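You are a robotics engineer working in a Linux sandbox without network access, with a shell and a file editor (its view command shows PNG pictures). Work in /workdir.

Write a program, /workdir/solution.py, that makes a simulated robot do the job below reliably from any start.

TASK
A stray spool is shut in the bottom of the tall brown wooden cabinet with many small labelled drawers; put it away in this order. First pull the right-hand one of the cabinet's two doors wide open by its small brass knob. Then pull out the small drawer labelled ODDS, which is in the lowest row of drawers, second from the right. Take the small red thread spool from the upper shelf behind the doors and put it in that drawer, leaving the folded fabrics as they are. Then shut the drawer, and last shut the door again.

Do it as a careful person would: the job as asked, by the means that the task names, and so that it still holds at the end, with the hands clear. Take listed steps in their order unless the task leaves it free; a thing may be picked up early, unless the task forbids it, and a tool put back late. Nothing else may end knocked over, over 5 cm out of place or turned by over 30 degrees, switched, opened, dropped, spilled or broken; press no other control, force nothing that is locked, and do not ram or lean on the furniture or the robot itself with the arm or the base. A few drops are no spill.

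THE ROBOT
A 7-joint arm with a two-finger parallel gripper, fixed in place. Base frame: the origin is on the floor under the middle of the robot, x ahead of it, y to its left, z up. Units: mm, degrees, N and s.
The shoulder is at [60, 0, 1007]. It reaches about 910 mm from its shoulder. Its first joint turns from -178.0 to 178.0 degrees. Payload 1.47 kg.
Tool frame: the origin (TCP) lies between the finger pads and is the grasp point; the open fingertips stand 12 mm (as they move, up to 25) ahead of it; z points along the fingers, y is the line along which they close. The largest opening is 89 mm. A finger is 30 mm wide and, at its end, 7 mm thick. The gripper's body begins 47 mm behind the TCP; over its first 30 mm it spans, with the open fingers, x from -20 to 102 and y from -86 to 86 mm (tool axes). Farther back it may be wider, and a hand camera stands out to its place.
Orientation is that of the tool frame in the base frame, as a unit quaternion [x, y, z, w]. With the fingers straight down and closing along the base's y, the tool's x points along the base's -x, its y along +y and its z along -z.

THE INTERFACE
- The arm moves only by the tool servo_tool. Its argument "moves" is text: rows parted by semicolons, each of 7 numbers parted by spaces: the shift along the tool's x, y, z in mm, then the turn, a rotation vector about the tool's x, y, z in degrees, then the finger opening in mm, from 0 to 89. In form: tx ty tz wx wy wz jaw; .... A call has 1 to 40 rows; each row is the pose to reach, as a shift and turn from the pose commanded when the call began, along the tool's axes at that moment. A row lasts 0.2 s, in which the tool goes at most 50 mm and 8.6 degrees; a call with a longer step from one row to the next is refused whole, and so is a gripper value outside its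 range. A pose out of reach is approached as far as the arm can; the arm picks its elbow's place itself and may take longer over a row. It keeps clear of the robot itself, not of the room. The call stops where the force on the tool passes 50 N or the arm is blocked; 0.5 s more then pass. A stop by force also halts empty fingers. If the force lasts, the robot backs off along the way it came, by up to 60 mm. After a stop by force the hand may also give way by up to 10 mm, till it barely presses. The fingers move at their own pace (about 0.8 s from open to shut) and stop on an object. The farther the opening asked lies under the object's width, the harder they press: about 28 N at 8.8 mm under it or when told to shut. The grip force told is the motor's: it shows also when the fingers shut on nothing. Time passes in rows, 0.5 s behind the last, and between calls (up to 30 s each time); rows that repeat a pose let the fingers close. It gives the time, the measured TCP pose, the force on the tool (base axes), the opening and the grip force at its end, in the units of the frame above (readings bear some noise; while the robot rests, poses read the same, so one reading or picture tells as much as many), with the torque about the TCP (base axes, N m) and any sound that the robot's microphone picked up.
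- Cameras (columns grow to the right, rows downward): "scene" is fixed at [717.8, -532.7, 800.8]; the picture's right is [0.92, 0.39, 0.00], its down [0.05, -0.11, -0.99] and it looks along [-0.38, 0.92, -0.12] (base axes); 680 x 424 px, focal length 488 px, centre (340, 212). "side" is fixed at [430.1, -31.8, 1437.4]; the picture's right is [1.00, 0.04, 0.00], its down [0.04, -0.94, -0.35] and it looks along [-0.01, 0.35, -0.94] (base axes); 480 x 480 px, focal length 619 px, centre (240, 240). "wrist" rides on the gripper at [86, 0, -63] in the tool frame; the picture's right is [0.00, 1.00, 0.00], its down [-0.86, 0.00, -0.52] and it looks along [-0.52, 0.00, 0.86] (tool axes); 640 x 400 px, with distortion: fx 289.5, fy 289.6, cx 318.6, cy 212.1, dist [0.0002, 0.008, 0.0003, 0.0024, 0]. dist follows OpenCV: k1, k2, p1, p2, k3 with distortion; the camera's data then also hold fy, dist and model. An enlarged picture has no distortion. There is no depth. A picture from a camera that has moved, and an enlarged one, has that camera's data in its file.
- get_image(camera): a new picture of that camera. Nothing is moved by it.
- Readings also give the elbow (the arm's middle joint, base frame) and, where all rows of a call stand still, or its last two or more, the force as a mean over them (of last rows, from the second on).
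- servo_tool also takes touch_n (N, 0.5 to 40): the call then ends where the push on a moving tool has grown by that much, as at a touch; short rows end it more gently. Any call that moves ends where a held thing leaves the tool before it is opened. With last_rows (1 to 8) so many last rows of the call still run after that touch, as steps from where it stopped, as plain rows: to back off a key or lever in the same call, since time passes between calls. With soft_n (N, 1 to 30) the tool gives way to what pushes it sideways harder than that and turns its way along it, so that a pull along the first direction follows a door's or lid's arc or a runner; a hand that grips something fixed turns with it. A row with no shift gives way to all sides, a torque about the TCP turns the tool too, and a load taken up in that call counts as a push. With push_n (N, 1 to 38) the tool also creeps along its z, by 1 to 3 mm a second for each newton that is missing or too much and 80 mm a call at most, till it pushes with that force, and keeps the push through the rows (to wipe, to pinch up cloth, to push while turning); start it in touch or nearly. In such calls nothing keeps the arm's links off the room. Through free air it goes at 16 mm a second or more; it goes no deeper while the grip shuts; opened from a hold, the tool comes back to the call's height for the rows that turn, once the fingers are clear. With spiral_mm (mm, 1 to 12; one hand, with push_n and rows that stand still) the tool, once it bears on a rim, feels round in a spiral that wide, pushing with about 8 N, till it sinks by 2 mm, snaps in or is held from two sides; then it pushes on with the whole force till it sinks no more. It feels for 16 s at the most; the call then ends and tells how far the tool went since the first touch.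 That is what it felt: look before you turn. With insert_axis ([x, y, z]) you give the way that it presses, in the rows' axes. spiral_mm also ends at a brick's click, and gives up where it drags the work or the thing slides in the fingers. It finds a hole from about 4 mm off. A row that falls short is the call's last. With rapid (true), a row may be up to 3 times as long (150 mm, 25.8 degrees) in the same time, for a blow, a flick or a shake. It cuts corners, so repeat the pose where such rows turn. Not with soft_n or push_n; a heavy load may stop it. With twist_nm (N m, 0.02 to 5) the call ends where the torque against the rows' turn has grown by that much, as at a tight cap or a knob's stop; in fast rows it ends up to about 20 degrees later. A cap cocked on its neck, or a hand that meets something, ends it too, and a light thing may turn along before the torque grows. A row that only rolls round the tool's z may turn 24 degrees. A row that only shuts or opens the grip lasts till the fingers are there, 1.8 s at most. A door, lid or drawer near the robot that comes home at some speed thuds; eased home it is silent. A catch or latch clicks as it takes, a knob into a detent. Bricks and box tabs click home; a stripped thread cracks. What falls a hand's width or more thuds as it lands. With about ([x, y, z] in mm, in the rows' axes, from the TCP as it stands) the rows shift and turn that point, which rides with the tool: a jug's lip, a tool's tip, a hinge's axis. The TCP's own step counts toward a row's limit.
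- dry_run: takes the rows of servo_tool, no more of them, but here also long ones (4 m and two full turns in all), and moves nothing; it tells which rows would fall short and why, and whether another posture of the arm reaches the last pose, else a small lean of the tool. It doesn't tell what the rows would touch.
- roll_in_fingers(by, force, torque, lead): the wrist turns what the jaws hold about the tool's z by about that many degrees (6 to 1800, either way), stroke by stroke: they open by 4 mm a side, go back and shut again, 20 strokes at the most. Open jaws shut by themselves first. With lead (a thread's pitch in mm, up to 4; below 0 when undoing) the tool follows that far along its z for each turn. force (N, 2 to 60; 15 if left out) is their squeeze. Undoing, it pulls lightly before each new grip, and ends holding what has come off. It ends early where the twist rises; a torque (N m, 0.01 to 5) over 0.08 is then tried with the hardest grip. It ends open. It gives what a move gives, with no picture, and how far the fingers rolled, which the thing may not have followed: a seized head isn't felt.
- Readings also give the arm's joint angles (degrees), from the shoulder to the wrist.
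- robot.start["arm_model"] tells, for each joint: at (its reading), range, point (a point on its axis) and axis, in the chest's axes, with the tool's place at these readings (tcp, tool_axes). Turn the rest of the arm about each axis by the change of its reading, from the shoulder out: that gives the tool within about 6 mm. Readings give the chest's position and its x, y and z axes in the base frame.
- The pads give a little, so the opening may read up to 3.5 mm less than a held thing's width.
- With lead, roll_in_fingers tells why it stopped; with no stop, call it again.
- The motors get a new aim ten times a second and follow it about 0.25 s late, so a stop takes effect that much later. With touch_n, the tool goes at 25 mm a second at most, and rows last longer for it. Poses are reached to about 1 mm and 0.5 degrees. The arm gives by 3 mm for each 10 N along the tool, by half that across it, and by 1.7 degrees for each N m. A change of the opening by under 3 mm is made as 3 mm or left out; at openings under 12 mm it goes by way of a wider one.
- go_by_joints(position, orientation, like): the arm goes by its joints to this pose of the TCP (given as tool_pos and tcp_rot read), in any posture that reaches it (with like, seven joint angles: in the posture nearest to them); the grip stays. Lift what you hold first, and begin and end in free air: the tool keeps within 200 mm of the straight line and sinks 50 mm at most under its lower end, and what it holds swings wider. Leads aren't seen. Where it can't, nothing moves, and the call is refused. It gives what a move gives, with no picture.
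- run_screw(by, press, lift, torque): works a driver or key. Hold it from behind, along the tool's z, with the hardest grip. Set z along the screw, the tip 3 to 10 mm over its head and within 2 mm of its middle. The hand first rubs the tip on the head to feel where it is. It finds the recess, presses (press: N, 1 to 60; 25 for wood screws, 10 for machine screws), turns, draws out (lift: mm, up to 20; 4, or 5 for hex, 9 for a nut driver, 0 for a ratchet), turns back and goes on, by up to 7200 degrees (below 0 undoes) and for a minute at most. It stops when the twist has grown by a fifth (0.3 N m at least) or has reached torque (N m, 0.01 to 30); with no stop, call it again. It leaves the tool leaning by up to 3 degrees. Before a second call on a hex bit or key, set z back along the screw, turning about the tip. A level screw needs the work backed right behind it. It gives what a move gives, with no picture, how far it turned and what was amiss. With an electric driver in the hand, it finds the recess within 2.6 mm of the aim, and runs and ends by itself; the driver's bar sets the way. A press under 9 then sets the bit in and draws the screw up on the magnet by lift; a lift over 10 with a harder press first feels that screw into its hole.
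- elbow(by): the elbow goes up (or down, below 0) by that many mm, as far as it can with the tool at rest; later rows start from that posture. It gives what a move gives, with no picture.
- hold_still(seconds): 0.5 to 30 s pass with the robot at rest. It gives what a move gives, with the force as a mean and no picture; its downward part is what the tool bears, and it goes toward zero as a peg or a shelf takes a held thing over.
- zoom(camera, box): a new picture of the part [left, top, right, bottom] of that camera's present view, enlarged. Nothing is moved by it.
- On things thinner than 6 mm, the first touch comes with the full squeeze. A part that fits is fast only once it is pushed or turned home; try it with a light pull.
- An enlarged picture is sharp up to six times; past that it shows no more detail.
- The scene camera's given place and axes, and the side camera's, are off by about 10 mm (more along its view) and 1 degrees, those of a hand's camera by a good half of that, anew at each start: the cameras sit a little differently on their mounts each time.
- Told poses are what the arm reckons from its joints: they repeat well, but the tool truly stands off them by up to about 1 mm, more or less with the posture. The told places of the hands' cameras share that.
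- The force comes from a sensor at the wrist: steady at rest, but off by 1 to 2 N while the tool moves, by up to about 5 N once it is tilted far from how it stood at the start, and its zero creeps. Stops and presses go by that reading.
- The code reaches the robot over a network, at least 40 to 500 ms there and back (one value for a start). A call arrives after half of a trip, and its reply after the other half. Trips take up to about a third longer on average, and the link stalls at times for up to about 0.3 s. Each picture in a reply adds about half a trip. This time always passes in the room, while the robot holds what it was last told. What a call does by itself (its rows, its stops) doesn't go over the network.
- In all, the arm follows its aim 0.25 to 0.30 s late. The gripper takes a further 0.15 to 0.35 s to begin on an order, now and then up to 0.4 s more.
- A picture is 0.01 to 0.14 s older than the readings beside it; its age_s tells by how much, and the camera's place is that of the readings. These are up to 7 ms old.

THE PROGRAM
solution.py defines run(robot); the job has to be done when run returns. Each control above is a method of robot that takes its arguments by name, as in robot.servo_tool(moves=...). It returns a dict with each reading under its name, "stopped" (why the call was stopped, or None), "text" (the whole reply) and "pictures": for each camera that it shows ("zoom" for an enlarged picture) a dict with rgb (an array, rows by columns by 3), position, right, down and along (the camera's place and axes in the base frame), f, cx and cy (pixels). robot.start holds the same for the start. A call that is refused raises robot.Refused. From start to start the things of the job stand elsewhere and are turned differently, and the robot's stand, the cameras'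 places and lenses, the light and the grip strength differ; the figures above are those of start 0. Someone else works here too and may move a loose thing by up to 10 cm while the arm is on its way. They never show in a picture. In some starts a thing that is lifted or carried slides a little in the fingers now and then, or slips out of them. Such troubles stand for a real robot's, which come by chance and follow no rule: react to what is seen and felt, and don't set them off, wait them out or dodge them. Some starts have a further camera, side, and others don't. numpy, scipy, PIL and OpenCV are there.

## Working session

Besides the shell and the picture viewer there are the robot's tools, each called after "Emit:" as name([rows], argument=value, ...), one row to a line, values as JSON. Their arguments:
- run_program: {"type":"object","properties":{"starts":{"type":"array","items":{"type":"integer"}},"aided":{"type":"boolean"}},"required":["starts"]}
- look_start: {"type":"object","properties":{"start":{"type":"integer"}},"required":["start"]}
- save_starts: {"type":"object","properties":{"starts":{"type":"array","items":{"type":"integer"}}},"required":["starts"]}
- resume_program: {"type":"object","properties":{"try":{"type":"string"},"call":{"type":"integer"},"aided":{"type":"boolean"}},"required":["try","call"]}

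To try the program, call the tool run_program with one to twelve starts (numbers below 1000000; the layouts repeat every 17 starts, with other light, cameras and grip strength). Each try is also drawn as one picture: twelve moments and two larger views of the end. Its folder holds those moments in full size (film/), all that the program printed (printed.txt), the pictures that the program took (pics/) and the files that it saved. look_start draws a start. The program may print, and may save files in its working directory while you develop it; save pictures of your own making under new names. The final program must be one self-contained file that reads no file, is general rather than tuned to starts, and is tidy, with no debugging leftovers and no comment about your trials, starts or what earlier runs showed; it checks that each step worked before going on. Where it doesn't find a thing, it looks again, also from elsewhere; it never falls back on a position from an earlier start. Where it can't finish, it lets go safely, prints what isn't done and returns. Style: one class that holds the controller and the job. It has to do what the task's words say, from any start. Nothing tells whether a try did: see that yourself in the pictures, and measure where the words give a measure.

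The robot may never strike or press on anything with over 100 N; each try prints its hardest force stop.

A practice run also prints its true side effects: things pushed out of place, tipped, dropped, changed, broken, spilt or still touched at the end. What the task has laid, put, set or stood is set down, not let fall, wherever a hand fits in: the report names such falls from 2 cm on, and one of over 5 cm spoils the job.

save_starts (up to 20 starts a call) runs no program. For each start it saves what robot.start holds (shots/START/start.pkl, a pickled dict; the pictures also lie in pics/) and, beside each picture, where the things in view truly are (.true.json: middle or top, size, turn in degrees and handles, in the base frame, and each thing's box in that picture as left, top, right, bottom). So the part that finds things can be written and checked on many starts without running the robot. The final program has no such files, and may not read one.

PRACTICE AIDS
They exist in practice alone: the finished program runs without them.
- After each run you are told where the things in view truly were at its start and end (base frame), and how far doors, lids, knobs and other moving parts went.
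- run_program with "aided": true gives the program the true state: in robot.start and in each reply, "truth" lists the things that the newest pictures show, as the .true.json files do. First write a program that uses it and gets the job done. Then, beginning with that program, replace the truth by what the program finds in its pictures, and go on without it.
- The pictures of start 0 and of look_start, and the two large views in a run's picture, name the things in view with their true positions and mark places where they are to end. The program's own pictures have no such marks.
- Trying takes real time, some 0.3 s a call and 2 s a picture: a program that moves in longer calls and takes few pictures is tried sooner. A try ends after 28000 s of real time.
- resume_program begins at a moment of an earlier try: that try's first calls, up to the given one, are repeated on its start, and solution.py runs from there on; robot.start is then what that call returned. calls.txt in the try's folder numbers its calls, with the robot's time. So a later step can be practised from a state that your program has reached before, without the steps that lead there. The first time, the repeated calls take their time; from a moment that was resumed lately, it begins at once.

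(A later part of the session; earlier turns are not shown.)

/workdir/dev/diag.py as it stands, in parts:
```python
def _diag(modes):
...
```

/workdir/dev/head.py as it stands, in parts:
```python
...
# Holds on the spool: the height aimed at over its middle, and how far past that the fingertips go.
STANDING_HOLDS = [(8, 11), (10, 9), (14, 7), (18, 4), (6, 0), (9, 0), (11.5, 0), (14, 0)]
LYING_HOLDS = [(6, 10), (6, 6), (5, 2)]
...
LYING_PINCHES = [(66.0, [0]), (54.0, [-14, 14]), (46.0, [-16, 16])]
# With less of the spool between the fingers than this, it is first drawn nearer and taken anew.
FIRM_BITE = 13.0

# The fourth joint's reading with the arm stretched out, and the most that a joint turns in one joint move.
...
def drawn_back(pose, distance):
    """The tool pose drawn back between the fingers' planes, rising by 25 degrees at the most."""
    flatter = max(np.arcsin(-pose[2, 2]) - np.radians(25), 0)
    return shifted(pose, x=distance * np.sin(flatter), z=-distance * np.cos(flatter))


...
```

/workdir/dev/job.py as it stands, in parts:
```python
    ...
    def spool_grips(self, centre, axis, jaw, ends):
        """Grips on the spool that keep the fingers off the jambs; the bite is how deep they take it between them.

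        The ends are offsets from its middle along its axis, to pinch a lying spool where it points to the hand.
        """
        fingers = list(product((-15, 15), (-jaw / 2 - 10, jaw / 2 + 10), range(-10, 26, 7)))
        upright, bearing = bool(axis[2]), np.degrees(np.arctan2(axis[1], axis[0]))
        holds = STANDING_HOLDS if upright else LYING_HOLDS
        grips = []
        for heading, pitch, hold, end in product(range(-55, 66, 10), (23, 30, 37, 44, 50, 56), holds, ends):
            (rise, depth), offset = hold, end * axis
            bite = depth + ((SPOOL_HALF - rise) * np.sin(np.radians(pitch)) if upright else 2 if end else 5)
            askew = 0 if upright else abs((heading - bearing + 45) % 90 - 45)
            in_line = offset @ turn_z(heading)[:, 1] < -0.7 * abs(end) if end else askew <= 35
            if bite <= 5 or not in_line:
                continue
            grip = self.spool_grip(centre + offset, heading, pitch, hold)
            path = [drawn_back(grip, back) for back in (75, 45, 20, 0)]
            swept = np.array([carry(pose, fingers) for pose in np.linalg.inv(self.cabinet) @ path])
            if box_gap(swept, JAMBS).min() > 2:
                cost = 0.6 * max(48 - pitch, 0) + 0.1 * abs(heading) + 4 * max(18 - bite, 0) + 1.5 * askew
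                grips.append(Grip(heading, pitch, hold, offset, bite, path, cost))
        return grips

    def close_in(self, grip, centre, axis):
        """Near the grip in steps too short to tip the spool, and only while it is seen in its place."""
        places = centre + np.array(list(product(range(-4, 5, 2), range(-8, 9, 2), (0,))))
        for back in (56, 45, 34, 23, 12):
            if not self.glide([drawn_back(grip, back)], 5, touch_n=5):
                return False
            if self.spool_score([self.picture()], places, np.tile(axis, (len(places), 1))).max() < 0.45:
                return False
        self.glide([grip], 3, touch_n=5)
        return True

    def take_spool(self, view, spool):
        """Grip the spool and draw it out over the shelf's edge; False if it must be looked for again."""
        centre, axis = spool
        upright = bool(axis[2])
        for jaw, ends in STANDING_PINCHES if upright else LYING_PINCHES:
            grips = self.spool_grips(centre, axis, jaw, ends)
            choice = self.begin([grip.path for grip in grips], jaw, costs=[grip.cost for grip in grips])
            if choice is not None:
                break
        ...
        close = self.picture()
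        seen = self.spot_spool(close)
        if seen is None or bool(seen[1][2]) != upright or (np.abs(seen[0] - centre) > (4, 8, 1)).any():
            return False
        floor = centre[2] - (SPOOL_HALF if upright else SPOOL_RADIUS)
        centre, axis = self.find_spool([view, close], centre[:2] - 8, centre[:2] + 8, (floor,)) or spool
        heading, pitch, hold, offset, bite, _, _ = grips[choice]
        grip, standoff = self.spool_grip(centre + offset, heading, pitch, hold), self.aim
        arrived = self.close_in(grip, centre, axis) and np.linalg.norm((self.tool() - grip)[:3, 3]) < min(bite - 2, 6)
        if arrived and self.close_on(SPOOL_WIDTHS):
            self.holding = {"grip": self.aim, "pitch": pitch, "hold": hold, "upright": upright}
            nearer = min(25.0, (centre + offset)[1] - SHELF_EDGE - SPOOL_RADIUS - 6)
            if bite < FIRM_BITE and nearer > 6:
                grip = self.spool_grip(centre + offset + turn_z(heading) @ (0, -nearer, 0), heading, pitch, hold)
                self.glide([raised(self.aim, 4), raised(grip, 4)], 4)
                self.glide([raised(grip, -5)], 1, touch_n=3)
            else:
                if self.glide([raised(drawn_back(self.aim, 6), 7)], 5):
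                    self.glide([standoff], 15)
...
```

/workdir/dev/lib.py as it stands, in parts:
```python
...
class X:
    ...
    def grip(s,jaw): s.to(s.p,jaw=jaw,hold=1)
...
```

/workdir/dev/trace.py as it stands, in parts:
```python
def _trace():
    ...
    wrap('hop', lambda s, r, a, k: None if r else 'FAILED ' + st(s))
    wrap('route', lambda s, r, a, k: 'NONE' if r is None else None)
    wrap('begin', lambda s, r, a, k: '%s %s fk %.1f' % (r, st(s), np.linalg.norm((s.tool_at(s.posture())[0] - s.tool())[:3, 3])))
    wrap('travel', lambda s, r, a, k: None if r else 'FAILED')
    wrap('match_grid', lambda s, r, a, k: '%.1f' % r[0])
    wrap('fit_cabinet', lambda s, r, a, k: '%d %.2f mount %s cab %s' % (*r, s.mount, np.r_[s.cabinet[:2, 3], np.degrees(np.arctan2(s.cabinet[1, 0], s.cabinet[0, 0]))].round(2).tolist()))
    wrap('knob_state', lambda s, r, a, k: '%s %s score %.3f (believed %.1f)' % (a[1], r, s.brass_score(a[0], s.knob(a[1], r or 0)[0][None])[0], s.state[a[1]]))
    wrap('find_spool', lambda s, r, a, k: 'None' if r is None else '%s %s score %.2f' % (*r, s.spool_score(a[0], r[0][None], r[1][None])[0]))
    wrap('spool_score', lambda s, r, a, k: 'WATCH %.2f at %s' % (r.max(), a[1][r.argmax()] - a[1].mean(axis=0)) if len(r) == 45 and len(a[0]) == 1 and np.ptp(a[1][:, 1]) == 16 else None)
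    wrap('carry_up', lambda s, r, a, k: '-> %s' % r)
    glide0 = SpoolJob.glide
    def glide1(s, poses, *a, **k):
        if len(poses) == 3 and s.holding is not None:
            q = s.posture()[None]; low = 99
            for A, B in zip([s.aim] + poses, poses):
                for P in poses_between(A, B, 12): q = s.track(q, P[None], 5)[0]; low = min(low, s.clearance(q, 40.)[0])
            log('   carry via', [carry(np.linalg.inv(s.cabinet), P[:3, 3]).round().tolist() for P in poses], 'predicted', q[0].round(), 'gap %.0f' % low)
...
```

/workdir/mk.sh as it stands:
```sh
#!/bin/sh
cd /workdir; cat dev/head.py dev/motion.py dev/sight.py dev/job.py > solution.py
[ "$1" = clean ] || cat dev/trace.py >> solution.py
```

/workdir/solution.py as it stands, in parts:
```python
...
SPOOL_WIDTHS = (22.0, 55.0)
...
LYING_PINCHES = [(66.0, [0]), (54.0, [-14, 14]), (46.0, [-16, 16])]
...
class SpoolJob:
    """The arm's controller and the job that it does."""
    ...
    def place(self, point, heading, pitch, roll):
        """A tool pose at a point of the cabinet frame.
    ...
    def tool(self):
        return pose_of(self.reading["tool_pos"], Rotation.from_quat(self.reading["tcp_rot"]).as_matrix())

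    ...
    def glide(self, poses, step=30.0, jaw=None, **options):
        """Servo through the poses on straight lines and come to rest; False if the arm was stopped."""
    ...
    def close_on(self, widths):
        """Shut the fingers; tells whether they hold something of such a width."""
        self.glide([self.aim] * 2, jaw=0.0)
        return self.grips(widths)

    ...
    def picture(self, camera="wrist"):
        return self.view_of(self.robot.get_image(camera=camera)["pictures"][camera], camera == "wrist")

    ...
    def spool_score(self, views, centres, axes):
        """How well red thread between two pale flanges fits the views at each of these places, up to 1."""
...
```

```bash
cd /workdir && cp solution.py dev/log_029.py && python - <<'EOF'
import re
p='dev/job.py'; s=open(p).read()
old=s[s.index("    def close_in("):s.index("    def take_spool(")]
new='''    def close_in(self, grip, centre, axis):
        """Near the grip in steps too short to tip the spool, and only while it is seen in its place."""
        places = centre + np.array(list(product(range(-4, 5, 2), range(-8, 9, 2), (0,))))
        score = 0.75
        for back in (56, 45, 34, 23, 12):
            if not self.glide([drawn_back(grip, back)], 5, touch_n=5):
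                return False
            before, score = score, self.spool_score([self.picture()], places, np.tile(axis, (len(places), 1))).max()
            if score < 0.65 * before:
                return False
        self.glide([grip], 3, touch_n=5)
        return True

'''
s=s.replace(old,new)
s=s.replace("if bite <= 5 or not in_line:","if bite < LEAST_BITE or not in_line:")
s=s.replace("< min(bite - 2, 6)","< np.clip(bite, 3, 6)")
open(p,'w').write(s)
p='dev/head.py'; s=open(p).read()
s=s.replace("(11.5, 0), (14, 0)]","(11.5, 0), (14, 0), (16, -3), (16, -7)]")
s=s.replace("""# With less of the spool between the fingers than this, it is first drawn nearer and taken anew.
FIRM_BITE = 13.0
""","""# How far past the spool's middle the fingertips must get to carry it, and to draw it nearer for a new grip.
FIRM_BITE = 13.0
LEAST_BITE = -5.0
""")
open(p,'w').write(s)
EOF
./mk.sh && cat >> solution.py <<'EOF'

def _shallow():
    g0 = SpoolJob.spool_grips
    def g(s, centre, axis, jaw, ends):
        out = g0(s, centre, axis, jaw, ends)
        if not hasattr(s, 'once'):
            s.once = 1
            out = [x for x in out if x.hold == (16, -7)]
        return out
    SpoolJob.spool_grips = g
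_shallow()
EOF
python -c "import solution"; awk 'length>120' dev/head.py dev/job.py
```

```text
        arrived = self.close_in(grip, centre, axis) and np.linalg.norm((self.tool() - grip)[:3, 3]) < np.clip(bite, 3, 6)
```

Emit:
run_program(starts=[5,1,9])

```text
start 5: the program ran to its end; ended at 284 s after 183 calls; force stops 0; side effects: none; picture: runs/030_start5/film.png
truly, at the start (base frame, mm): button cabinet right door middle [653.0, 300.0, 381.0], turned to 0.0 degrees (shut 0.0, open 100.0); odds drawer middle [682.0, 371.0, 728.0], slid to 0.0 (shut 0.0, open 144.0)
truly, at the end (base frame, mm): button cabinet right door middle [653.0, 300.0, 381.0], turned to 0.0 degrees (shut 0.0, open 100.0); odds drawer middle [682.0, 371.0, 728.0], slid to 0.0 (shut 0.0, open 144.0); chalk drawer middle [597.0, 456.0, 813.0], slid to 0.0 (shut 0.0, open 144.0); black large button drawer middle [597.0, 456.0, 898.0], slid to 0.0 (shut 0.0, open 144.0); tapes drawer middle [682.0, 371.0, 813.0], slid to 0.0 (shut 0.0, open 144.0); thimbles drawer middle [682.0, 371.0, 898.0], slid to 0.0 (shut 0.0, open 144.0); spares drawer middle [597.0, 456.0, 728.0], slid to 0.0 (shut 0.0, open 144.0); brown large button drawer middle [597.0, 456.0, 983.0], slid to 0.0 (shut 0.0, open 144.0); blanks drawer middle [512.0, 541.0, 813.0], slid to 0.0 (shut 0.0, open 144.0); grey large button drawer middle [512.0, 541.0, 898.0], slid to 0.0 (shut 0.0, open 144.0); beige large button drawer middle [682.0, 371.0, 983.0], slid to 0.0 (shut 0.0, open 144.0); spools drawer middle [512.0, 541.0, 728.0], slid to 0.0 (shut 0.0, open 144.0); purple large button drawer middle [512.0, 541.0, 983.0], slid to 0.0 (shut 0.0, open 144.0); yellow large button drawer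 middle [597.0, 456.0, 1068.0], slid to 0.0 (shut 0.0, open 144.0); tabs drawer middle [767.0, 286.0, 813.0], slid to 0.0 (shut 0.0, open 144.0); snaps drawer middle [767.0, 286.0, 898.0], slid to 0.0 (shut 0.0, open 144.0)
truly, parts that move: button cabinet right door turns from 0 (shut) to 100 (open) degrees: 0 at the start, 0 to 96.4 on the way, 0 at the end; odds drawer slides from 0 (shut) to 144 (open) mm: 0 at the start, 0 to 138 on the way, 0 at the end; snaps drawer slides from 0 (shut) to 144 (open) mm: 0 at the start, 0 to 0 on the way, 0 at the end; thimbles drawer slides from 0 (shut) to 144 (open) mm: 0 at the start, 0 to 0 on the way, 0 at the end; tabs drawer slides from 0 (shut) to 144 (open) mm: 0 at the start, 0 to 0 on the way, 0 at the end; cream large button drawer slides from 0 (shut) to 144 (open) mm: 0 at the start, 0 to 0 on the way, 0 at the end; tapes drawer slides from 0 (shut) to 144 (open) mm: 0 at the start, 0 to 0 on the way, 0 at the end; beige large button drawer slides from 0 (shut) to 144 (open) mm: 0 at the start, 0 to 0 on the way, 0 at the end
The spool is in the drawer ODDS; the drawer and the door are shut.

start 1: the program ran to its end; ended at 280 s after 184 calls; force stops 0; side effects: none; picture: runs/030_start1/film.png
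truly, at the start (base frame, mm): button cabinet right door middle [618.0, 335.0, 381.0], turned to 0.0 degrees (shut 0.0, open 100.0); odds drawer middle [646.0, 406.0, 728.0], slid to 0.0 (shut 0.0, open 144.0); brown large button drawer middle [562.0, 491.0, 983.0], slid to 0.0 (shut 0.0, open 144.0); black large button drawer middle [562.0, 491.0, 898.0], slid to 0.0 (shut 0.0, open 144.0); beige large button drawer middle [646.0, 406.0, 983.0], slid to 0.0 (shut 0.0, open 144.0); thimbles drawer middle [646.0, 406.0, 898.0], slid to 0.0 (shut 0.0, open 144.0); purple large button drawer middle [477.0, 576.0, 983.0], slid to 0.0 (shut 0.0, open 144.0); grey large button drawer middle [477.0, 576.0, 898.0], slid to 0.0 (shut 0.0, open 144.0); chalk drawer middle [562.0, 491.0, 813.0], slid to 0.0 (shut 0.0, open 144.0); tapes drawer middle [646.0, 406.0, 813.0], slid to 0.0 (shut 0.0, open 144.0); blanks drawer middle [477.0, 576.0, 813.0], slid to 0.0 (shut 0.0, open 144.0); spares drawer middle [562.0, 491.0, 728.0], slid to 0.0 (shut 0.0, open 144.0); cream large button drawer middle [731.0, 321.0, 983.0], slid to 0.0 (shut 0.0, open 144.0); snaps drawer middle [731.0, 321.0, 898.0], slid to 0.0 (shut 0.0, open 144.0); blue large button drawer middle [392.0, 661.0, 983.0], slid to 0.0 (shut 0.0, open 144.0); white large button drawer middle [392.0, 661.0, 898.0], slid to 0.0 (shut 0.0, open 144.0)
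truly, at the end (base frame, mm): button cabinet right door middle [618.0, 335.0, 381.0], turned to -0.0 degrees (shut 0.0, open 100.0); odds drawer middle [646.0, 406.0, 728.0], slid to 0.0 (shut 0.0, open 144.0); chalk drawer middle [562.0, 491.0, 813.0], slid to 0.0 (shut 0.0, open 144.0); black large button drawer middle [562.0, 491.0, 898.0], slid to 0.0 (shut 0.0, open 144.0); tapes drawer middle [646.0, 406.0, 813.0], slid to 0.0 (shut 0.0, open 144.0); thimbles drawer middle [646.0, 406.0, 898.0], slid to 0.0 (shut 0.0, open 144.0); spares drawer middle [562.0, 491.0, 728.0], slid to 0.0 (shut 0.0, open 144.0); brown large button drawer middle [562.0, 491.0, 983.0], slid to 0.0 (shut 0.0, open 144.0); blanks drawer middle [477.0, 576.0, 813.0], slid to 0.0 (shut 0.0, open 144.0); grey large button drawer middle [477.0, 576.0, 898.0], slid to 0.0 (shut 0.0, open 144.0); beige large button drawer middle [646.0, 406.0, 983.0], slid to 0.0 (shut 0.0, open 144.0); spools drawer middle [477.0, 576.0, 728.0], slid to 0.0 (shut 0.0, open 144.0); purple large button drawer middle [477.0, 576.0, 983.0], slid to 0.0 (shut 0.0, open 144.0); tabs drawer middle [731.0, 321.0, 813.0], slid to 0.0 (shut 0.0, open 144.0); snaps drawer middle [731.0, 321.0, 898.0], slid to 0.0 (shut 0.0, open 144.0); mends drawer middle [731.0, 321.0, 728.0], slid to 0.0 (shut 0.0, open 144.0)
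truly, parts that move: button cabinet right door turns from 0 (shut) to 100 (open) degrees: 0 at the start, 0 to 94.9 on the way, -0 at the end; odds drawer slides from 0 (shut) to 144 (open) mm: 0 at the start, 0 to 138.7 on the way, 0 at the end; brown large button drawer slides from 0 (shut) to 144 (open) mm: 0 at the start, 0 to 0 on the way, 0 at the end; black large button drawer slides from 0 (shut) to 144 (open) mm: 0 at the start, 0 to 0 on the way, 0 at the end; beige large button drawer slides from 0 (shut) to 144 (open) mm: 0 at the start, 0 to 0 on the way, 0 at the end; thimbles drawer slides from 0 (shut) to 144 (open) mm: 0 at the start, 0 to 0 on the way, 0 at the end; purple large button drawer slides from 0 (shut) to 144 (open) mm: 0 at the start, 0 to 0 on the way, 0 at the end; grey large button drawer slides from 0 (shut) to 144 (open) mm: 0 at the start, 0 to 0 on the way, 0 at the end
The spool is in the drawer ODDS; the drawer and the door are shut.

start 9: the program ran to its end; ended at 220 s after 149 calls; force stops 0; side effects: none; picture: runs/030_start9/film.png
truly, at the start (base frame, mm): button cabinet right door middle [674.0, 200.0, 381.0], turned to 0.0 degrees (shut 0.0, open 100.0); odds drawer middle [744.0, 230.0, 728.0], slid to 0.0 (shut 0.0, open 144.0)
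truly, at the end (base frame, mm): button cabinet right door middle [674.0, 200.0, 381.0], turned to 0.0 degrees (shut 0.0, open 100.0); odds drawer middle [744.0, 230.0, 728.0], slid to -0.0 (shut 0.0, open 144.0); chalk drawer middle [744.0, 350.0, 813.0], slid to 0.0 (shut 0.0, open 144.0); black large button drawer middle [744.0, 350.0, 898.0], slid to 0.0 (shut 0.0, open 144.0); tapes drawer middle [744.0, 230.0, 813.0], slid to 0.0 (shut 0.0, open 144.0); thimbles drawer middle [744.0, 230.0, 898.0], slid to 0.0 (shut 0.0, open 144.0); spares drawer middle [744.0, 350.0, 728.0], slid to 0.0 (shut 0.0, open 144.0); brown large button drawer middle [744.0, 350.0, 983.0], slid to 0.0 (shut 0.0, open 144.0); blanks drawer middle [744.0, 470.0, 813.0], slid to 0.0 (shut 0.0, open 144.0); grey large button drawer middle [744.0, 470.0, 898.0], slid to 0.0 (shut 0.0, open 144.0); beige large button drawer middle [744.0, 230.0, 983.0], slid to 0.0 (shut 0.0, open 144.0); spools drawer middle [744.0, 470.0, 728.0], slid to 0.0 (shut 0.0, open 144.0); purple large button drawer middle [744.0, 470.0, 983.0], slid to 0.0 (shut 0.0, open 144.0); yellow large button drawer middle [744.0, 350.0, 1068.0], slid to 0.0 (shut 0.0, open 144.0); tabs drawer middle [744.0, 110.0, 813.0], slid to 0.0 (shut 0.0, open 144.0); snaps drawer middle [744.0, 110.0, 898.0], slid to 0.0 (shut 0.0, open 144.0)
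truly, parts that move: button cabinet right door turns from 0 (shut) to 100 (open) degrees: 0 at the start, 0 to 95.9 on the way, 0 at the end; odds drawer slides from 0 (shut) to 144 (open) mm: 0 at the start, 0 to 137.6 on the way, -0 at the end; black large button drawer slides from 0 (shut) to 144 (open) mm: 0 at the start, 0 to 0 on the way, 0 at the end; chalk drawer slides from 0 (shut) to 144 (open) mm: 0 at the start, 0 to 0 on the way, 0 at the end; thimbles drawer slides from 0 (shut) to 144 (open) mm: 0 at the start, 0 to 0 on the way, 0 at the end; brown large button drawer slides from 0 (shut) to 144 (open) mm: 0 at the start, 0 to 0 on the way, 0 at the end; tapes drawer slides from 0 (shut) to 144 (open) mm: 0 at the start, 0 to 0 on the way, 0 at the end; grey large button drawer slides from 0 (shut) to 144 (open) mm: 0 at the start, 0 to 0 on the way, 0 at the end
The spool is in the drawer ODDS; the drawer and the door are shut.
```

```bash
cd /workdir; for n in 5 1 9; do echo == $n; sed -n '/find_spool/,/take_spool -> True/p' runs/030_start$n/log.txt | grep -v "joints OFF" | cut -c1-150 | grep -v "^ *[0-9.]* glide.*w 50\.[0-9]" ; done
```

```text
== 5
  93.9 find_spool [148.4  60.4 402. ] [0. 0. 1.] score 0.86
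 110.4 begin 18 pos [107.4 -28.9 460.1] h-25 p23 F [ 0.4 -0.2  0. ] w 50.4 q [51, 93, -17, 79, -154, 52, 13] gap 42   fk 1.1
 110.4 find_spool [149.   56.6 402. ] [0. 0. 1.] score 0.93
 110.4 find_spool [149.8  59.4 402. ] [0. 0. 1.] score 0.85
 125.0 glide pos [136.7  33.2 430. ] h-25 p23 F [ 0.7 -0.   0.6] w 27.2 q [40, 110, -17, 42, -152, 36, 3] gap 32  
 127.3 glide pos [128.9  14.8 433.8] h-25 p23 F [0.4 0.1 0.2] w 27.2 q [44, 105, -17, 55, -153, 42, 7] gap 45  
 129.4 glide pos [128.5  14.7 429.9] h-25 p23 F [0.7 0.1 1. ] w 27.2 q [44, 106, -17, 54, -153, 42, 6] gap 45 stopped in row 7: the force on the tool 
 133.5 take_spool -> False
 147.5 begin 0 pos [ 135.2 -125.2  565.6] h0 p45 F [ 0.6 -0.1  0. ] w 50.0 q [-17, 80, 29, 118, -17, -41, 132] gap 27   fk 0.9
 147.5 find_spool [141.  42. 402.] [0. 0. 1.] score 0.91
 154.9 begin 341 pos [134.  -35.3 455.2] h-5 p50 F [ 0.8 -0.1  0.3] w 50.0 q [2, 100, 29, 80, -2, -28, 131] gap 28   fk 0.5
 154.9 find_spool [141.4  41.4 402. ] [0. 0. 1.] score 0.92
 154.9 find_spool [141.4  42.  402. ] [0. 0. 1.] score 0.90
 157.2 spool_score WATCH 0.90 at [ 0. -2.  0.]
 159.0 spool_score WATCH 0.91 at [0. 0. 0.]
 160.9 spool_score WATCH 0.93 at [ 0. -2.  0.]
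 162.7 spool_score WATCH 0.90 at [ 0. -2.  0.]
 164.5 spool_score WATCH 0.89 at [ 0. -2.  0.]
 168.5 glide pos [141.   31.4 424.8] h-5 p50 F [0.5 0.8 2.2] w 30.8 q [16, 116, 32, 41, 1, -10, 131] gap 35  
 170.0 glide pos [139.6  25.9 434.1] h-5 p50 F [0.6 0.1 0. ] w 30.8 q [13, 111, 31, 50, 2, -14, 131] gap 26  
 172.0 glide pos [134.5 -35.3 455.5] h-5 p50 F [ 0.6 -0.  -0.3] w 30.8 q [1, 100, 31, 80, -1, -28, 128] gap 29  
 172.0 take_spool -> True
== 1
 108.9 find_spool [146.  62. 402.] [0. 0. 1.] score 0.86
 114.7 begin 33 pos [138.4 -28.2 471.8] h-5 p44 F [-1.  -0.4 -0.2] w 49.7 q [12, 97, 19, 83, -10, -40, 154] gap 35   fk 0.3
 114.7 find_spool [145.   61.4 402. ] [0. 0. 1.] score 0.90
 114.7 find_spool [145.4  61.6 402. ] [0. 0. 1.] score 0.87
 117.0 glide pos [138.8 -11.8 464. ] h-5 p44 F [-0.8 -0.2  0.2] w 49.7 q [14, 101, 20, 76, -10, -37, 154] gap 34  
 118.9 glide pos [139.8  -2.1 458.7] h-5 p44 F [-0.7 -0.1 -0.4] w 49.7 q [14, 103, 20, 72, -10, -35, 153] gap 33  
 120.8 glide pos [140.4   8.5 455.1] h-5 p44 F [-0.6 -0.  -0.1] w 49.7 q [15, 105, 21, 67, -10, -32, 153] gap 31  
 122.7 glide pos [141.6  17.7 450.1] h-5 p44 F [-0.7 -0.3  0.4] w 49.7 q [16, 107, 22, 62, -10, -30, 153] gap 32  
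 124.6 glide pos [142.8  28.1 445.2] h-5 p44 F [-0.7 -0.3 -0.1] w 49.7 q [17, 110, 23, 56, -11, -27, 153] gap 35  
 126.9 glide pos [143.4  38.8 440.3] h-5 p44 F [-0.6 -0.1  0.3] w 49.7 q [19, 114, 25, 48, -12, -23, 153] gap 38  
 129.1 glide pos [143.5  38.9 440.4] h-5 p44 F [-0.7 -0.1 -0.1] w 27.4 q [19, 114, 25, 48, -12, -23, 153] gap 38  
 131.4 glide pos [141.6  16.2 444.4] h-5 p44 F [-0.7  0.4 -0.3] w 27.4 q [16, 108, 23, 61, -11, -30, 152] gap 38  
 133.5 glide pos [141.2  16.2 440.3] h-5 p44 F [-0.6  0.4  0.8] w 27.4 q [16, 110, 24, 59, -11, -29, 152] gap 42 stopped in row 7: the force on the to
 135.7 glide pos [141.2  16.2 440.4] h-5 p44 F [-0.6  0.1  0.2] w 49.7 q [16, 110, 24, 59, -11, -29, 152] gap 42  
 137.5 glide pos [138.9 -27.9 472. ] h-5 p44 F [-0.4 -0.3 -0.2] w 49.7 q [11, 98, 21, 83, -10, -39, 150] gap 35  
 137.5 take_spool -> False
 142.8 begin 0 pos [ 135.1 -124.7  565.2] h0 p45 F [-0.4 -0.1 -0.4] w 49.7 q [-1, 77, 20, 121, -15, -50, 147] gap 27   fk 0.7
 142.8 find_spool [142.4  38.  402. ] [0. 0. 1.] score 0.88
 150.8 begin 341 pos [135.2 -40.  455.9] h-5 p50 F [-0.9 -0.4 -0.2] w 49.7 q [15, 95, 16, 84, -6, -35, 155] gap 30   fk 0.7
 150.8 find_spool [142.   36.8 402. ] [0. 0. 1.] score 0.90
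 150.8 find_spool [142.4  37.6 402. ] [0. 0. 1.] score 0.89
 153.1 glide pos [138.2 -23.2 447.3] h-5 p50 F [-0.6  0.2 -0.4] w 49.7 q [15, 99, 19, 77, -4, -32, 150] gap 27  
 153.1 spool_score WATCH 0.89 at [0. 0. 0.]
 155.0 glide pos [138.4 -13.1 443.4] h-5 p50 F [-1.  -0.1 -0.2] w 49.7 q [16, 100, 19, 74, -3, -30, 150] gap 25  
 155.0 spool_score WATCH 0.87 at [0. 0. 0.]
 156.8 glide pos [139.1  -2.5 438.6] h-5 p50 F [-0.4  0.2  0.1] w 49.7 q [17, 102, 20, 69, -3, -27, 150] gap 25  
 156.8 spool_score WATCH 0.87 at [ 0. -2.  0.]
 158.7 glide pos [140.3   7.2 433.5] h-5 p50 F [-0.7 -0.3  0.1] w 49.7 q [18, 105, 20, 64, -2, -24, 149] gap 27  
 158.7 spool_score WATCH 0.84 at [ 0. -2.  0.]
 160.6 glide pos [140.8  17.2 428.8] h-5 p50 F [-0.2 -0.2 -0.2] w 49.7 q [20, 107, 20, 58, -2, -22, 149] gap 31  
 160.6 spool_score WATCH 0.85 at [-2. -2.  0.]
 162.9 glide pos [142.1  28.1 424.4] h-5 p50 F [-0.8  0.1  0. ] w 49.7 q [21, 111, 21, 51, -1, -18, 149] gap 35  
 164.9 glide pos [142.   27.7 424.1] h-5 p50 F [-0.7  0.1  0.1] w 31.0 q [21, 111, 21, 51, -1, -18, 149] gap 35  
 166.5 glide pos [142.4  22.4 433.8] h-5 p50 F [-0.5 -0.1 -0.5] w 31.0 q [20, 107, 20, 58, -1, -21, 149] gap 26  
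 168.5 glide pos [135.9 -39.9 455.4] h-5 p50 F [-0.6  0.1 -0.6] w 31.0 q [13, 96, 19, 84, -4, -35, 150] gap 30  
 168.5 take_spool -> True
== 9
  95.5 find_spool [129.6  41.6 402. ] [0. 0. 1.] score 0.88
 102.3 begin 43 pos [153.7 -51.2 465.7] h15 p30 F [ 0.2  0.1 -0.2] w 49.7 q [57, 95, -31, 87, -158, 44, 35] gap 49   fk 0.4
 102.3 find_spool [131.  34. 402.] [0. 0. 1.] score 0.82
 102.3 find_spool [129.6  42.  402. ] [0. 0. 1.] score 0.83
 104.4 glide pos [150.3 -33.  457.3] h15 p30 F [ 0.3  0.1 -0.4] w 49.7 q [54, 97, -32, 81, -158, 42, 34] gap 45  
 104.4 spool_score WATCH 0.82 at [-0.  0.  0.]
 106.0 glide pos [147.3 -23.1 452.9] h15 p30 F [ 0.3  0.1 -0.3] w 49.7 q [52, 98, -32, 77, -158, 40, 32] gap 41  
 106.0 spool_score WATCH 0.81 at [-0.  0.  0.]
 107.5 glide pos [144.4 -14.4 448.1] h15 p30 F [ 0.2  0.1 -0.3] w 49.7 q [51, 100, -32, 73, -158, 38, 32] gap 37  
 107.5 spool_score WATCH 0.87 at [-2.  6.  0.]
 109.1 glide pos [142.2  -4.3 443.4] h15 p30 F [ 0.1  0.1 -0.3] w 49.7 q [49, 102, -32, 68, -158, 36, 30] gap 34  
 109.1 spool_score WATCH 0.90 at [-0.  0.  0.]
 110.7 glide pos [139.6   5.  439.4] h15 p30 F [ 0.2  0.2 -0.3] w 49.7 q [47, 104, -32, 63, -157, 34, 29] gap 32  
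 110.7 spool_score WATCH 0.90 at [-0.  0.  0.]
 112.7 glide pos [136.8  16.3 434.2] h15 p30 F [ 0.2  0.1 -0.4] w 49.7 q [44, 106, -33, 57, -157, 31, 27] gap 32  
 114.6 glide pos [136.8  16.3 434.4] h15 p30 F [0.2 0.1 0.4] w 28.7 q [44, 106, -33, 57, -157, 31, 27] gap 32  
 116.0 glide pos [138.   10.8 443.3] h15 p30 F [ 0.4  0.2 -0.4] w 28.7 q [46, 103, -32, 62, -158, 33, 29] gap 26  
 118.0 glide pos [154.  -50.7 465.6] h15 p30 F [ 0.5 -0.  -0.6] w 28.7 q [57, 95, -31, 87, -158, 44, 35] gap 50  
 118.0 take_spool -> True
```

```bash
cd /workdir && python - <<'EOF'
p='dev/job.py'; s=open(p).read()
old=s[s.index("    def close_in("):s.index("    def take_spool(")]
new='''    def close_in(self, grip, view, centre, axis):
        """Near the grip in steps too short to tip the spool, and only while each view shows it as the last one did."""
        places = centre + np.array(list(product(range(-4, 5, 2), range(-8, 9, 2), (0,))))
        axes = np.tile(axis, (len(places), 1))
        score = self.spool_score([view], places, axes).max()
        for back in (56, 45, 34, 23, 12):
            if not self.glide([drawn_back(grip, back)], 5, touch_n=5):
                return False
            before, score = score, self.spool_score([self.picture()], places, axes).max()
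            if score < 0.65 * before:
                return False
        self.glide([grip], 3, touch_n=5)
        return True

'''
s=s.replace(old,new)
old=s[s.index("        arrived = self.close_in("):s.index("            self.holding = {")]
new='''        arrived = self.close_in(grip, close, centre, axis)
        if arrived and np.linalg.norm((self.tool() - grip)[:3, 3]) < np.clip(bite, 3, 6) and self.close_on(SPOOL_WIDTHS):
'''
new='''        slack = np.clip(bite, 3, 6)
        arrived = self.close_in(grip, close, centre, axis) and np.linalg.norm((self.tool() - grip)[:3, 3]) < slack
        if arrived and self.close_on(SPOOL_WIDTHS):
'''
s=s.replace(old,new)
open(p,'w').write(s)
p='dev/trace.py'; s=open(p).read()
s=s.replace("np.ptp(a[1][:, 1]) == 16","abs(np.ptp(a[1][:, 1]) - 16) < 0.01")
open(p,'w').write(s)
EOF
./mk.sh clean && awk 'length>120' solution.py; python -m pyflakes solution.py 2>&1 | head; sed -n '/def spool_grips/,/def carry_up/p' solution.py; ./mk.sh; python -c "import solution"
```

```text
python3.13: No module named pyflakes
    def spool_grips(self, centre, axis, jaw, ends):
        """Grips on the spool that keep the fingers off the jambs; the bite is how deep they take it between them.

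        The ends are offsets from its middle along its axis, to pinch a lying spool where it points to the hand.
        """
        fingers = list(product((-15, 15), (-jaw / 2 - 10, jaw / 2 + 10), range(-10, 26, 7)))
        upright, bearing = bool(axis[2]), np.degrees(np.arctan2(axis[1], axis[0]))
        holds = STANDING_HOLDS if upright else LYING_HOLDS
        grips = []
        for heading, pitch, hold, end in product(range(-55, 66, 10), (23, 30, 37, 44, 50, 56), holds, ends):
            (rise, depth), offset = hold, end * axis
            bite = depth + ((SPOOL_HALF - rise) * np.sin(np.radians(pitch)) if upright else 2 if end else 5)
            askew = 0 if upright else abs((heading - bearing + 45) % 90 - 45)
            in_line = offset @ turn_z(heading)[:, 1] < -0.7 * abs(end) if end else askew <= 35
            if bite < LEAST_BITE or not in_line:
                continue
            grip = self.spool_grip(centre + offset, heading, pitch, hold)
            path = [drawn_back(grip, back) for back in (75, 45, 20, 0)]
            swept = np.array([carry(pose, fingers) for pose in np.linalg.inv(self.cabinet) @ path])
            if box_gap(swept, JAMBS).min() > 2:
                cost = 0.6 * max(48 - pitch, 0) + 0.1 * abs(heading) + 4 * max(18 - bite, 0) + 1.5 * askew
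                grips.append(Grip(heading, pitch, hold, offset, bite, path, cost))
        return grips

    def close_in(self, grip, view, centre, axis):
        """Near the grip in steps too short to tip the spool, and only while each view shows it as the last one did."""
        places = centre + np.array(list(product(range(-4, 5, 2), range(-8, 9, 2), (0,))))
        axes = np.tile(axis, (len(places), 1))
        score = self.spool_score([view], places, axes).max()
        for back in (56, 45, 34, 23, 12):
            if not self.glide([drawn_back(grip, back)], 5, touch_n=5):
                return False
            before, score = score, self.spool_score([self.picture()], places, axes).max()
            if score < 0.65 * before:
                return False
        self.glide([grip], 3, touch_n=5)
        return True

    def take_spool(self, view, spool):
        """Grip the spool and draw it out over the shelf's edge; False if it must be looked for again."""
        centre, axis = spool
        upright = bool(axis[2])
        for jaw, ends in STANDING_PINCHES if upright else LYING_PINCHES:
            grips = self.spool_grips(centre, axis, jaw, ends)
            choice = self.begin([grip.path for grip in grips], jaw, costs=[grip.cost for grip in grips])
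            if choice is not None:
                break
        else:
            return False
        close = self.picture()
        seen = self.spot_spool(close)
        if seen is None or bool(seen[1][2]) != upright or (np.abs(seen[0] - centre) > (4, 8, 1)).any():
            return False
        floor = centre[2] - (SPOOL_HALF if upright else SPOOL_RADIUS)
        centre, axis = self.find_spool([view, close], centre[:2] - 8, centre[:2] + 8, (floor,)) or spool
        heading, pitch, hold, offset, bite, _, _ = grips[choice]
        grip, standoff = self.spool_grip(centre + offset, heading, pitch, hold), self.aim
        slack = np.clip(bite, 3, 6)
        arrived = self.close_in(grip, close, centre, axis) and np.linalg.norm((self.tool() - grip)[:3, 3]) < slack
        if arrived and self.close_on(SPOOL_WIDTHS):
            self.holding = {"grip": self.aim, "pitch": pitch, "hold": hold, "upright": upright}
            nearer = min(25.0, (centre + offset)[1] - SHELF_EDGE - SPOOL_RADIUS - 6)
            if bite < FIRM_BITE and nearer > 6:
                grip = self.spool_grip(centre + offset + turn_z(heading) @ (0, -nearer, 0), heading, pitch, hold)
                self.glide([raised(self.aim, 4), raised(grip, 4)], 4)
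                self.glide([raised(grip, -5)], 1, touch_n=3)
            else:
                if self.glide([raised(drawn_back(self.aim, 6), 7)], 5):
                    self.glide([standoff], 15)
                if not self.lost_spool():
                    return True
            self.holding = None
        if self.jaw < jaw:
            self.glide([self.aim] * 4, jaw=jaw)
        self.glide([standoff], 15)
        return False

    def carry_up(self, paths, jaw, costs):
```

```bash
cd /workdir && cat dev/diag.py; cat rs.py
```

```text
def _diag(modes):
    def log(*a): print(*a, file=open('log.txt', 'a'))
    J = SpoolJob; n = {}
    def count(k): n[k] = n.get(k, 0) + 1; return n[k]
    if 'blind' in modes:
        rv = J.rough_views
        def rough(s):
            skip = 2 * len(s.robot.start['pictures'])
            for i, v in enumerate(rv(s)):
                if i >= skip: yield v
        J.rough_views = rough
    if 'knobslip' in modes:
        lk = J.lead_knob
        def lead(s, part, goal, pitch):
            if count(('lead', part, goal)) == 1:
                mid = 0.45 * TRAVEL[part]; lk(s, part, mid, pitch); s.state[part] = mid + 0.12 * TRAVEL[part]; log('DIAG let go of', part, 'at', mid); return False
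            return lk(s, part, goal, pitch)
        J.lead_knob = lead
    if 'lying' in modes:
        co = J.close_on
        def close(s, widths):
            r = co(s, widths)
            if r and widths == SPOOL_WIDTHS and count('lying') == 1:
                s.glide([s.aim] * 4, jaw=60.0); up = raised(s.aim, 17); s.glide([up], 5)
                side = shifted(up, y=45); s.glide([side], 22); s.glide([raised(side, 15), raised(drawn_back(up, 50), 15)], 15); log('DIAG tipped the spool'); return False
            return r
        J.close_on = close
        gl = J.glide
        def glide(s, poses, *a, **k): return gl(s, poses, *a, **k)
    if 'lay' in modes:
        wk = J.work_knob
        def work(s, part, goal):
            if part == 'drawer' and count('lay') == 1:
                sg = J.spool_grips
                J.spool_grips = lambda s, *a: [g for g in sg(s, *a) if g.pitch <= 30 and g.bite >= 13]
                for _ in range(3):
                    view, spool = s.search_shelf()
                    if s.take_spool(view, spool): break
                J.spool_grips = sg
                h = s.holding
                if h:
                    cen = carry(np.linalg.inv(h['grip']), carry(s.cabinet, spool[0])); up = h['grip'][2, :3]
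                    downs = []
                    for u, hd, p, r in product((120, 150, 95), (20, 0, -20), (37, 44, 50, 56, 62), (120, 130, 140, 150, 210, 220, 230, 240)):
                        P = shifted(s.place((u, 46, SHELF_TOP + 30), hd, p, r), *(-cen)); ax = s.cabinet[:3, :3].T @ P[:3, :3] @ up
                        if 0.6 < ax[2] < 0.76 and ax[1] > -0.1: downs.append(P)
                    paths = [[pose_of(s.cabinet[:3, :3] @ (0, -b, 8 + 0.3 * b), np.eye(3)) @ d for b in (75, 45, 20, 0)] for d in downs]
                    c = s.begin(paths, 40.0)
                    log('DIAG lay', h['pitch'], len(paths), c)
                    if c is None: raise Unfinished('DIAG no way')
                    s.glide([paths[c][-1]], 10); s.glide([raised(downs[c], -20)], 1.5, touch_n=3)
                    s.holding = None; s.glide([s.aim] * 6, jaw=66.0); s.glide([shifted(s.aim, z=-35)], 10); s.glide([raised(paths[c][0], 20)], 15)
            return wk(s, part, goal)
        J.work_knob = work
    if 'letgo' in modes:
        cu = J.carry_up
        def carry_up(s, *a, **k): cu(s, *a, **k); raise Unfinished('DIAG')
        J.carry_up = carry_up
    if 'reopen' in modes:
        sc = J.stand_clear
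        def stand(s):
            s.work_knob('drawer', DRAWER_OUT); log('DIAG reopened:', s.spool_in_drawer()); s.work_knob('drawer', 0.0); sc(s)
        J.stand_clear = stand
"""summary of runs: python rs.py 012"""
import sys,glob,re
for d in sorted(glob.glob(f'/workdir/runs/{sys.argv[1]}_start*')):
    L=open(d+'/log.txt').read().split('\n'); print('==',d.split('/')[-1], open(d+'/printed.txt').read().strip()[:60])
    fit=[l for l in L if 'fit_cabinet' in l]; print('  ',fit[-1][7:].replace('fit_cabinet ','') if fit else '', '| views',len(fit),'| grid',[l.split()[-1] for l in L if 'match_grid' in l])
    print('   spool',[re.sub(r' +',' ',l.split('find_spool ')[1].replace(' [0. 0. 1.] score','')) for l in L if 'find_spool' in l][:6])
    for i,l in enumerate(L):
        if re.search('REFUSED|FAILED|NONE|search_knob|left the|heard|limit|blocked|short|-> False|begin None',l): print('   !',re.sub(r' +',' ',l)[:230])
```

```bash
cd /workdir && ./mk.sh && cat dev/diag.py >> solution.py && cat >> solution.py <<'EOF'
_diag(['lay'])
LYING_PINCHES[:] = LYING_PINCHES[1:] + LYING_PINCHES[:1]
EOF
python -c "import solution; print(solution.LYING_PINCHES)"
```

```text
[(54.0, [-14, 14]), (46.0, [-16, 16]), (66.0, [0])]
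```

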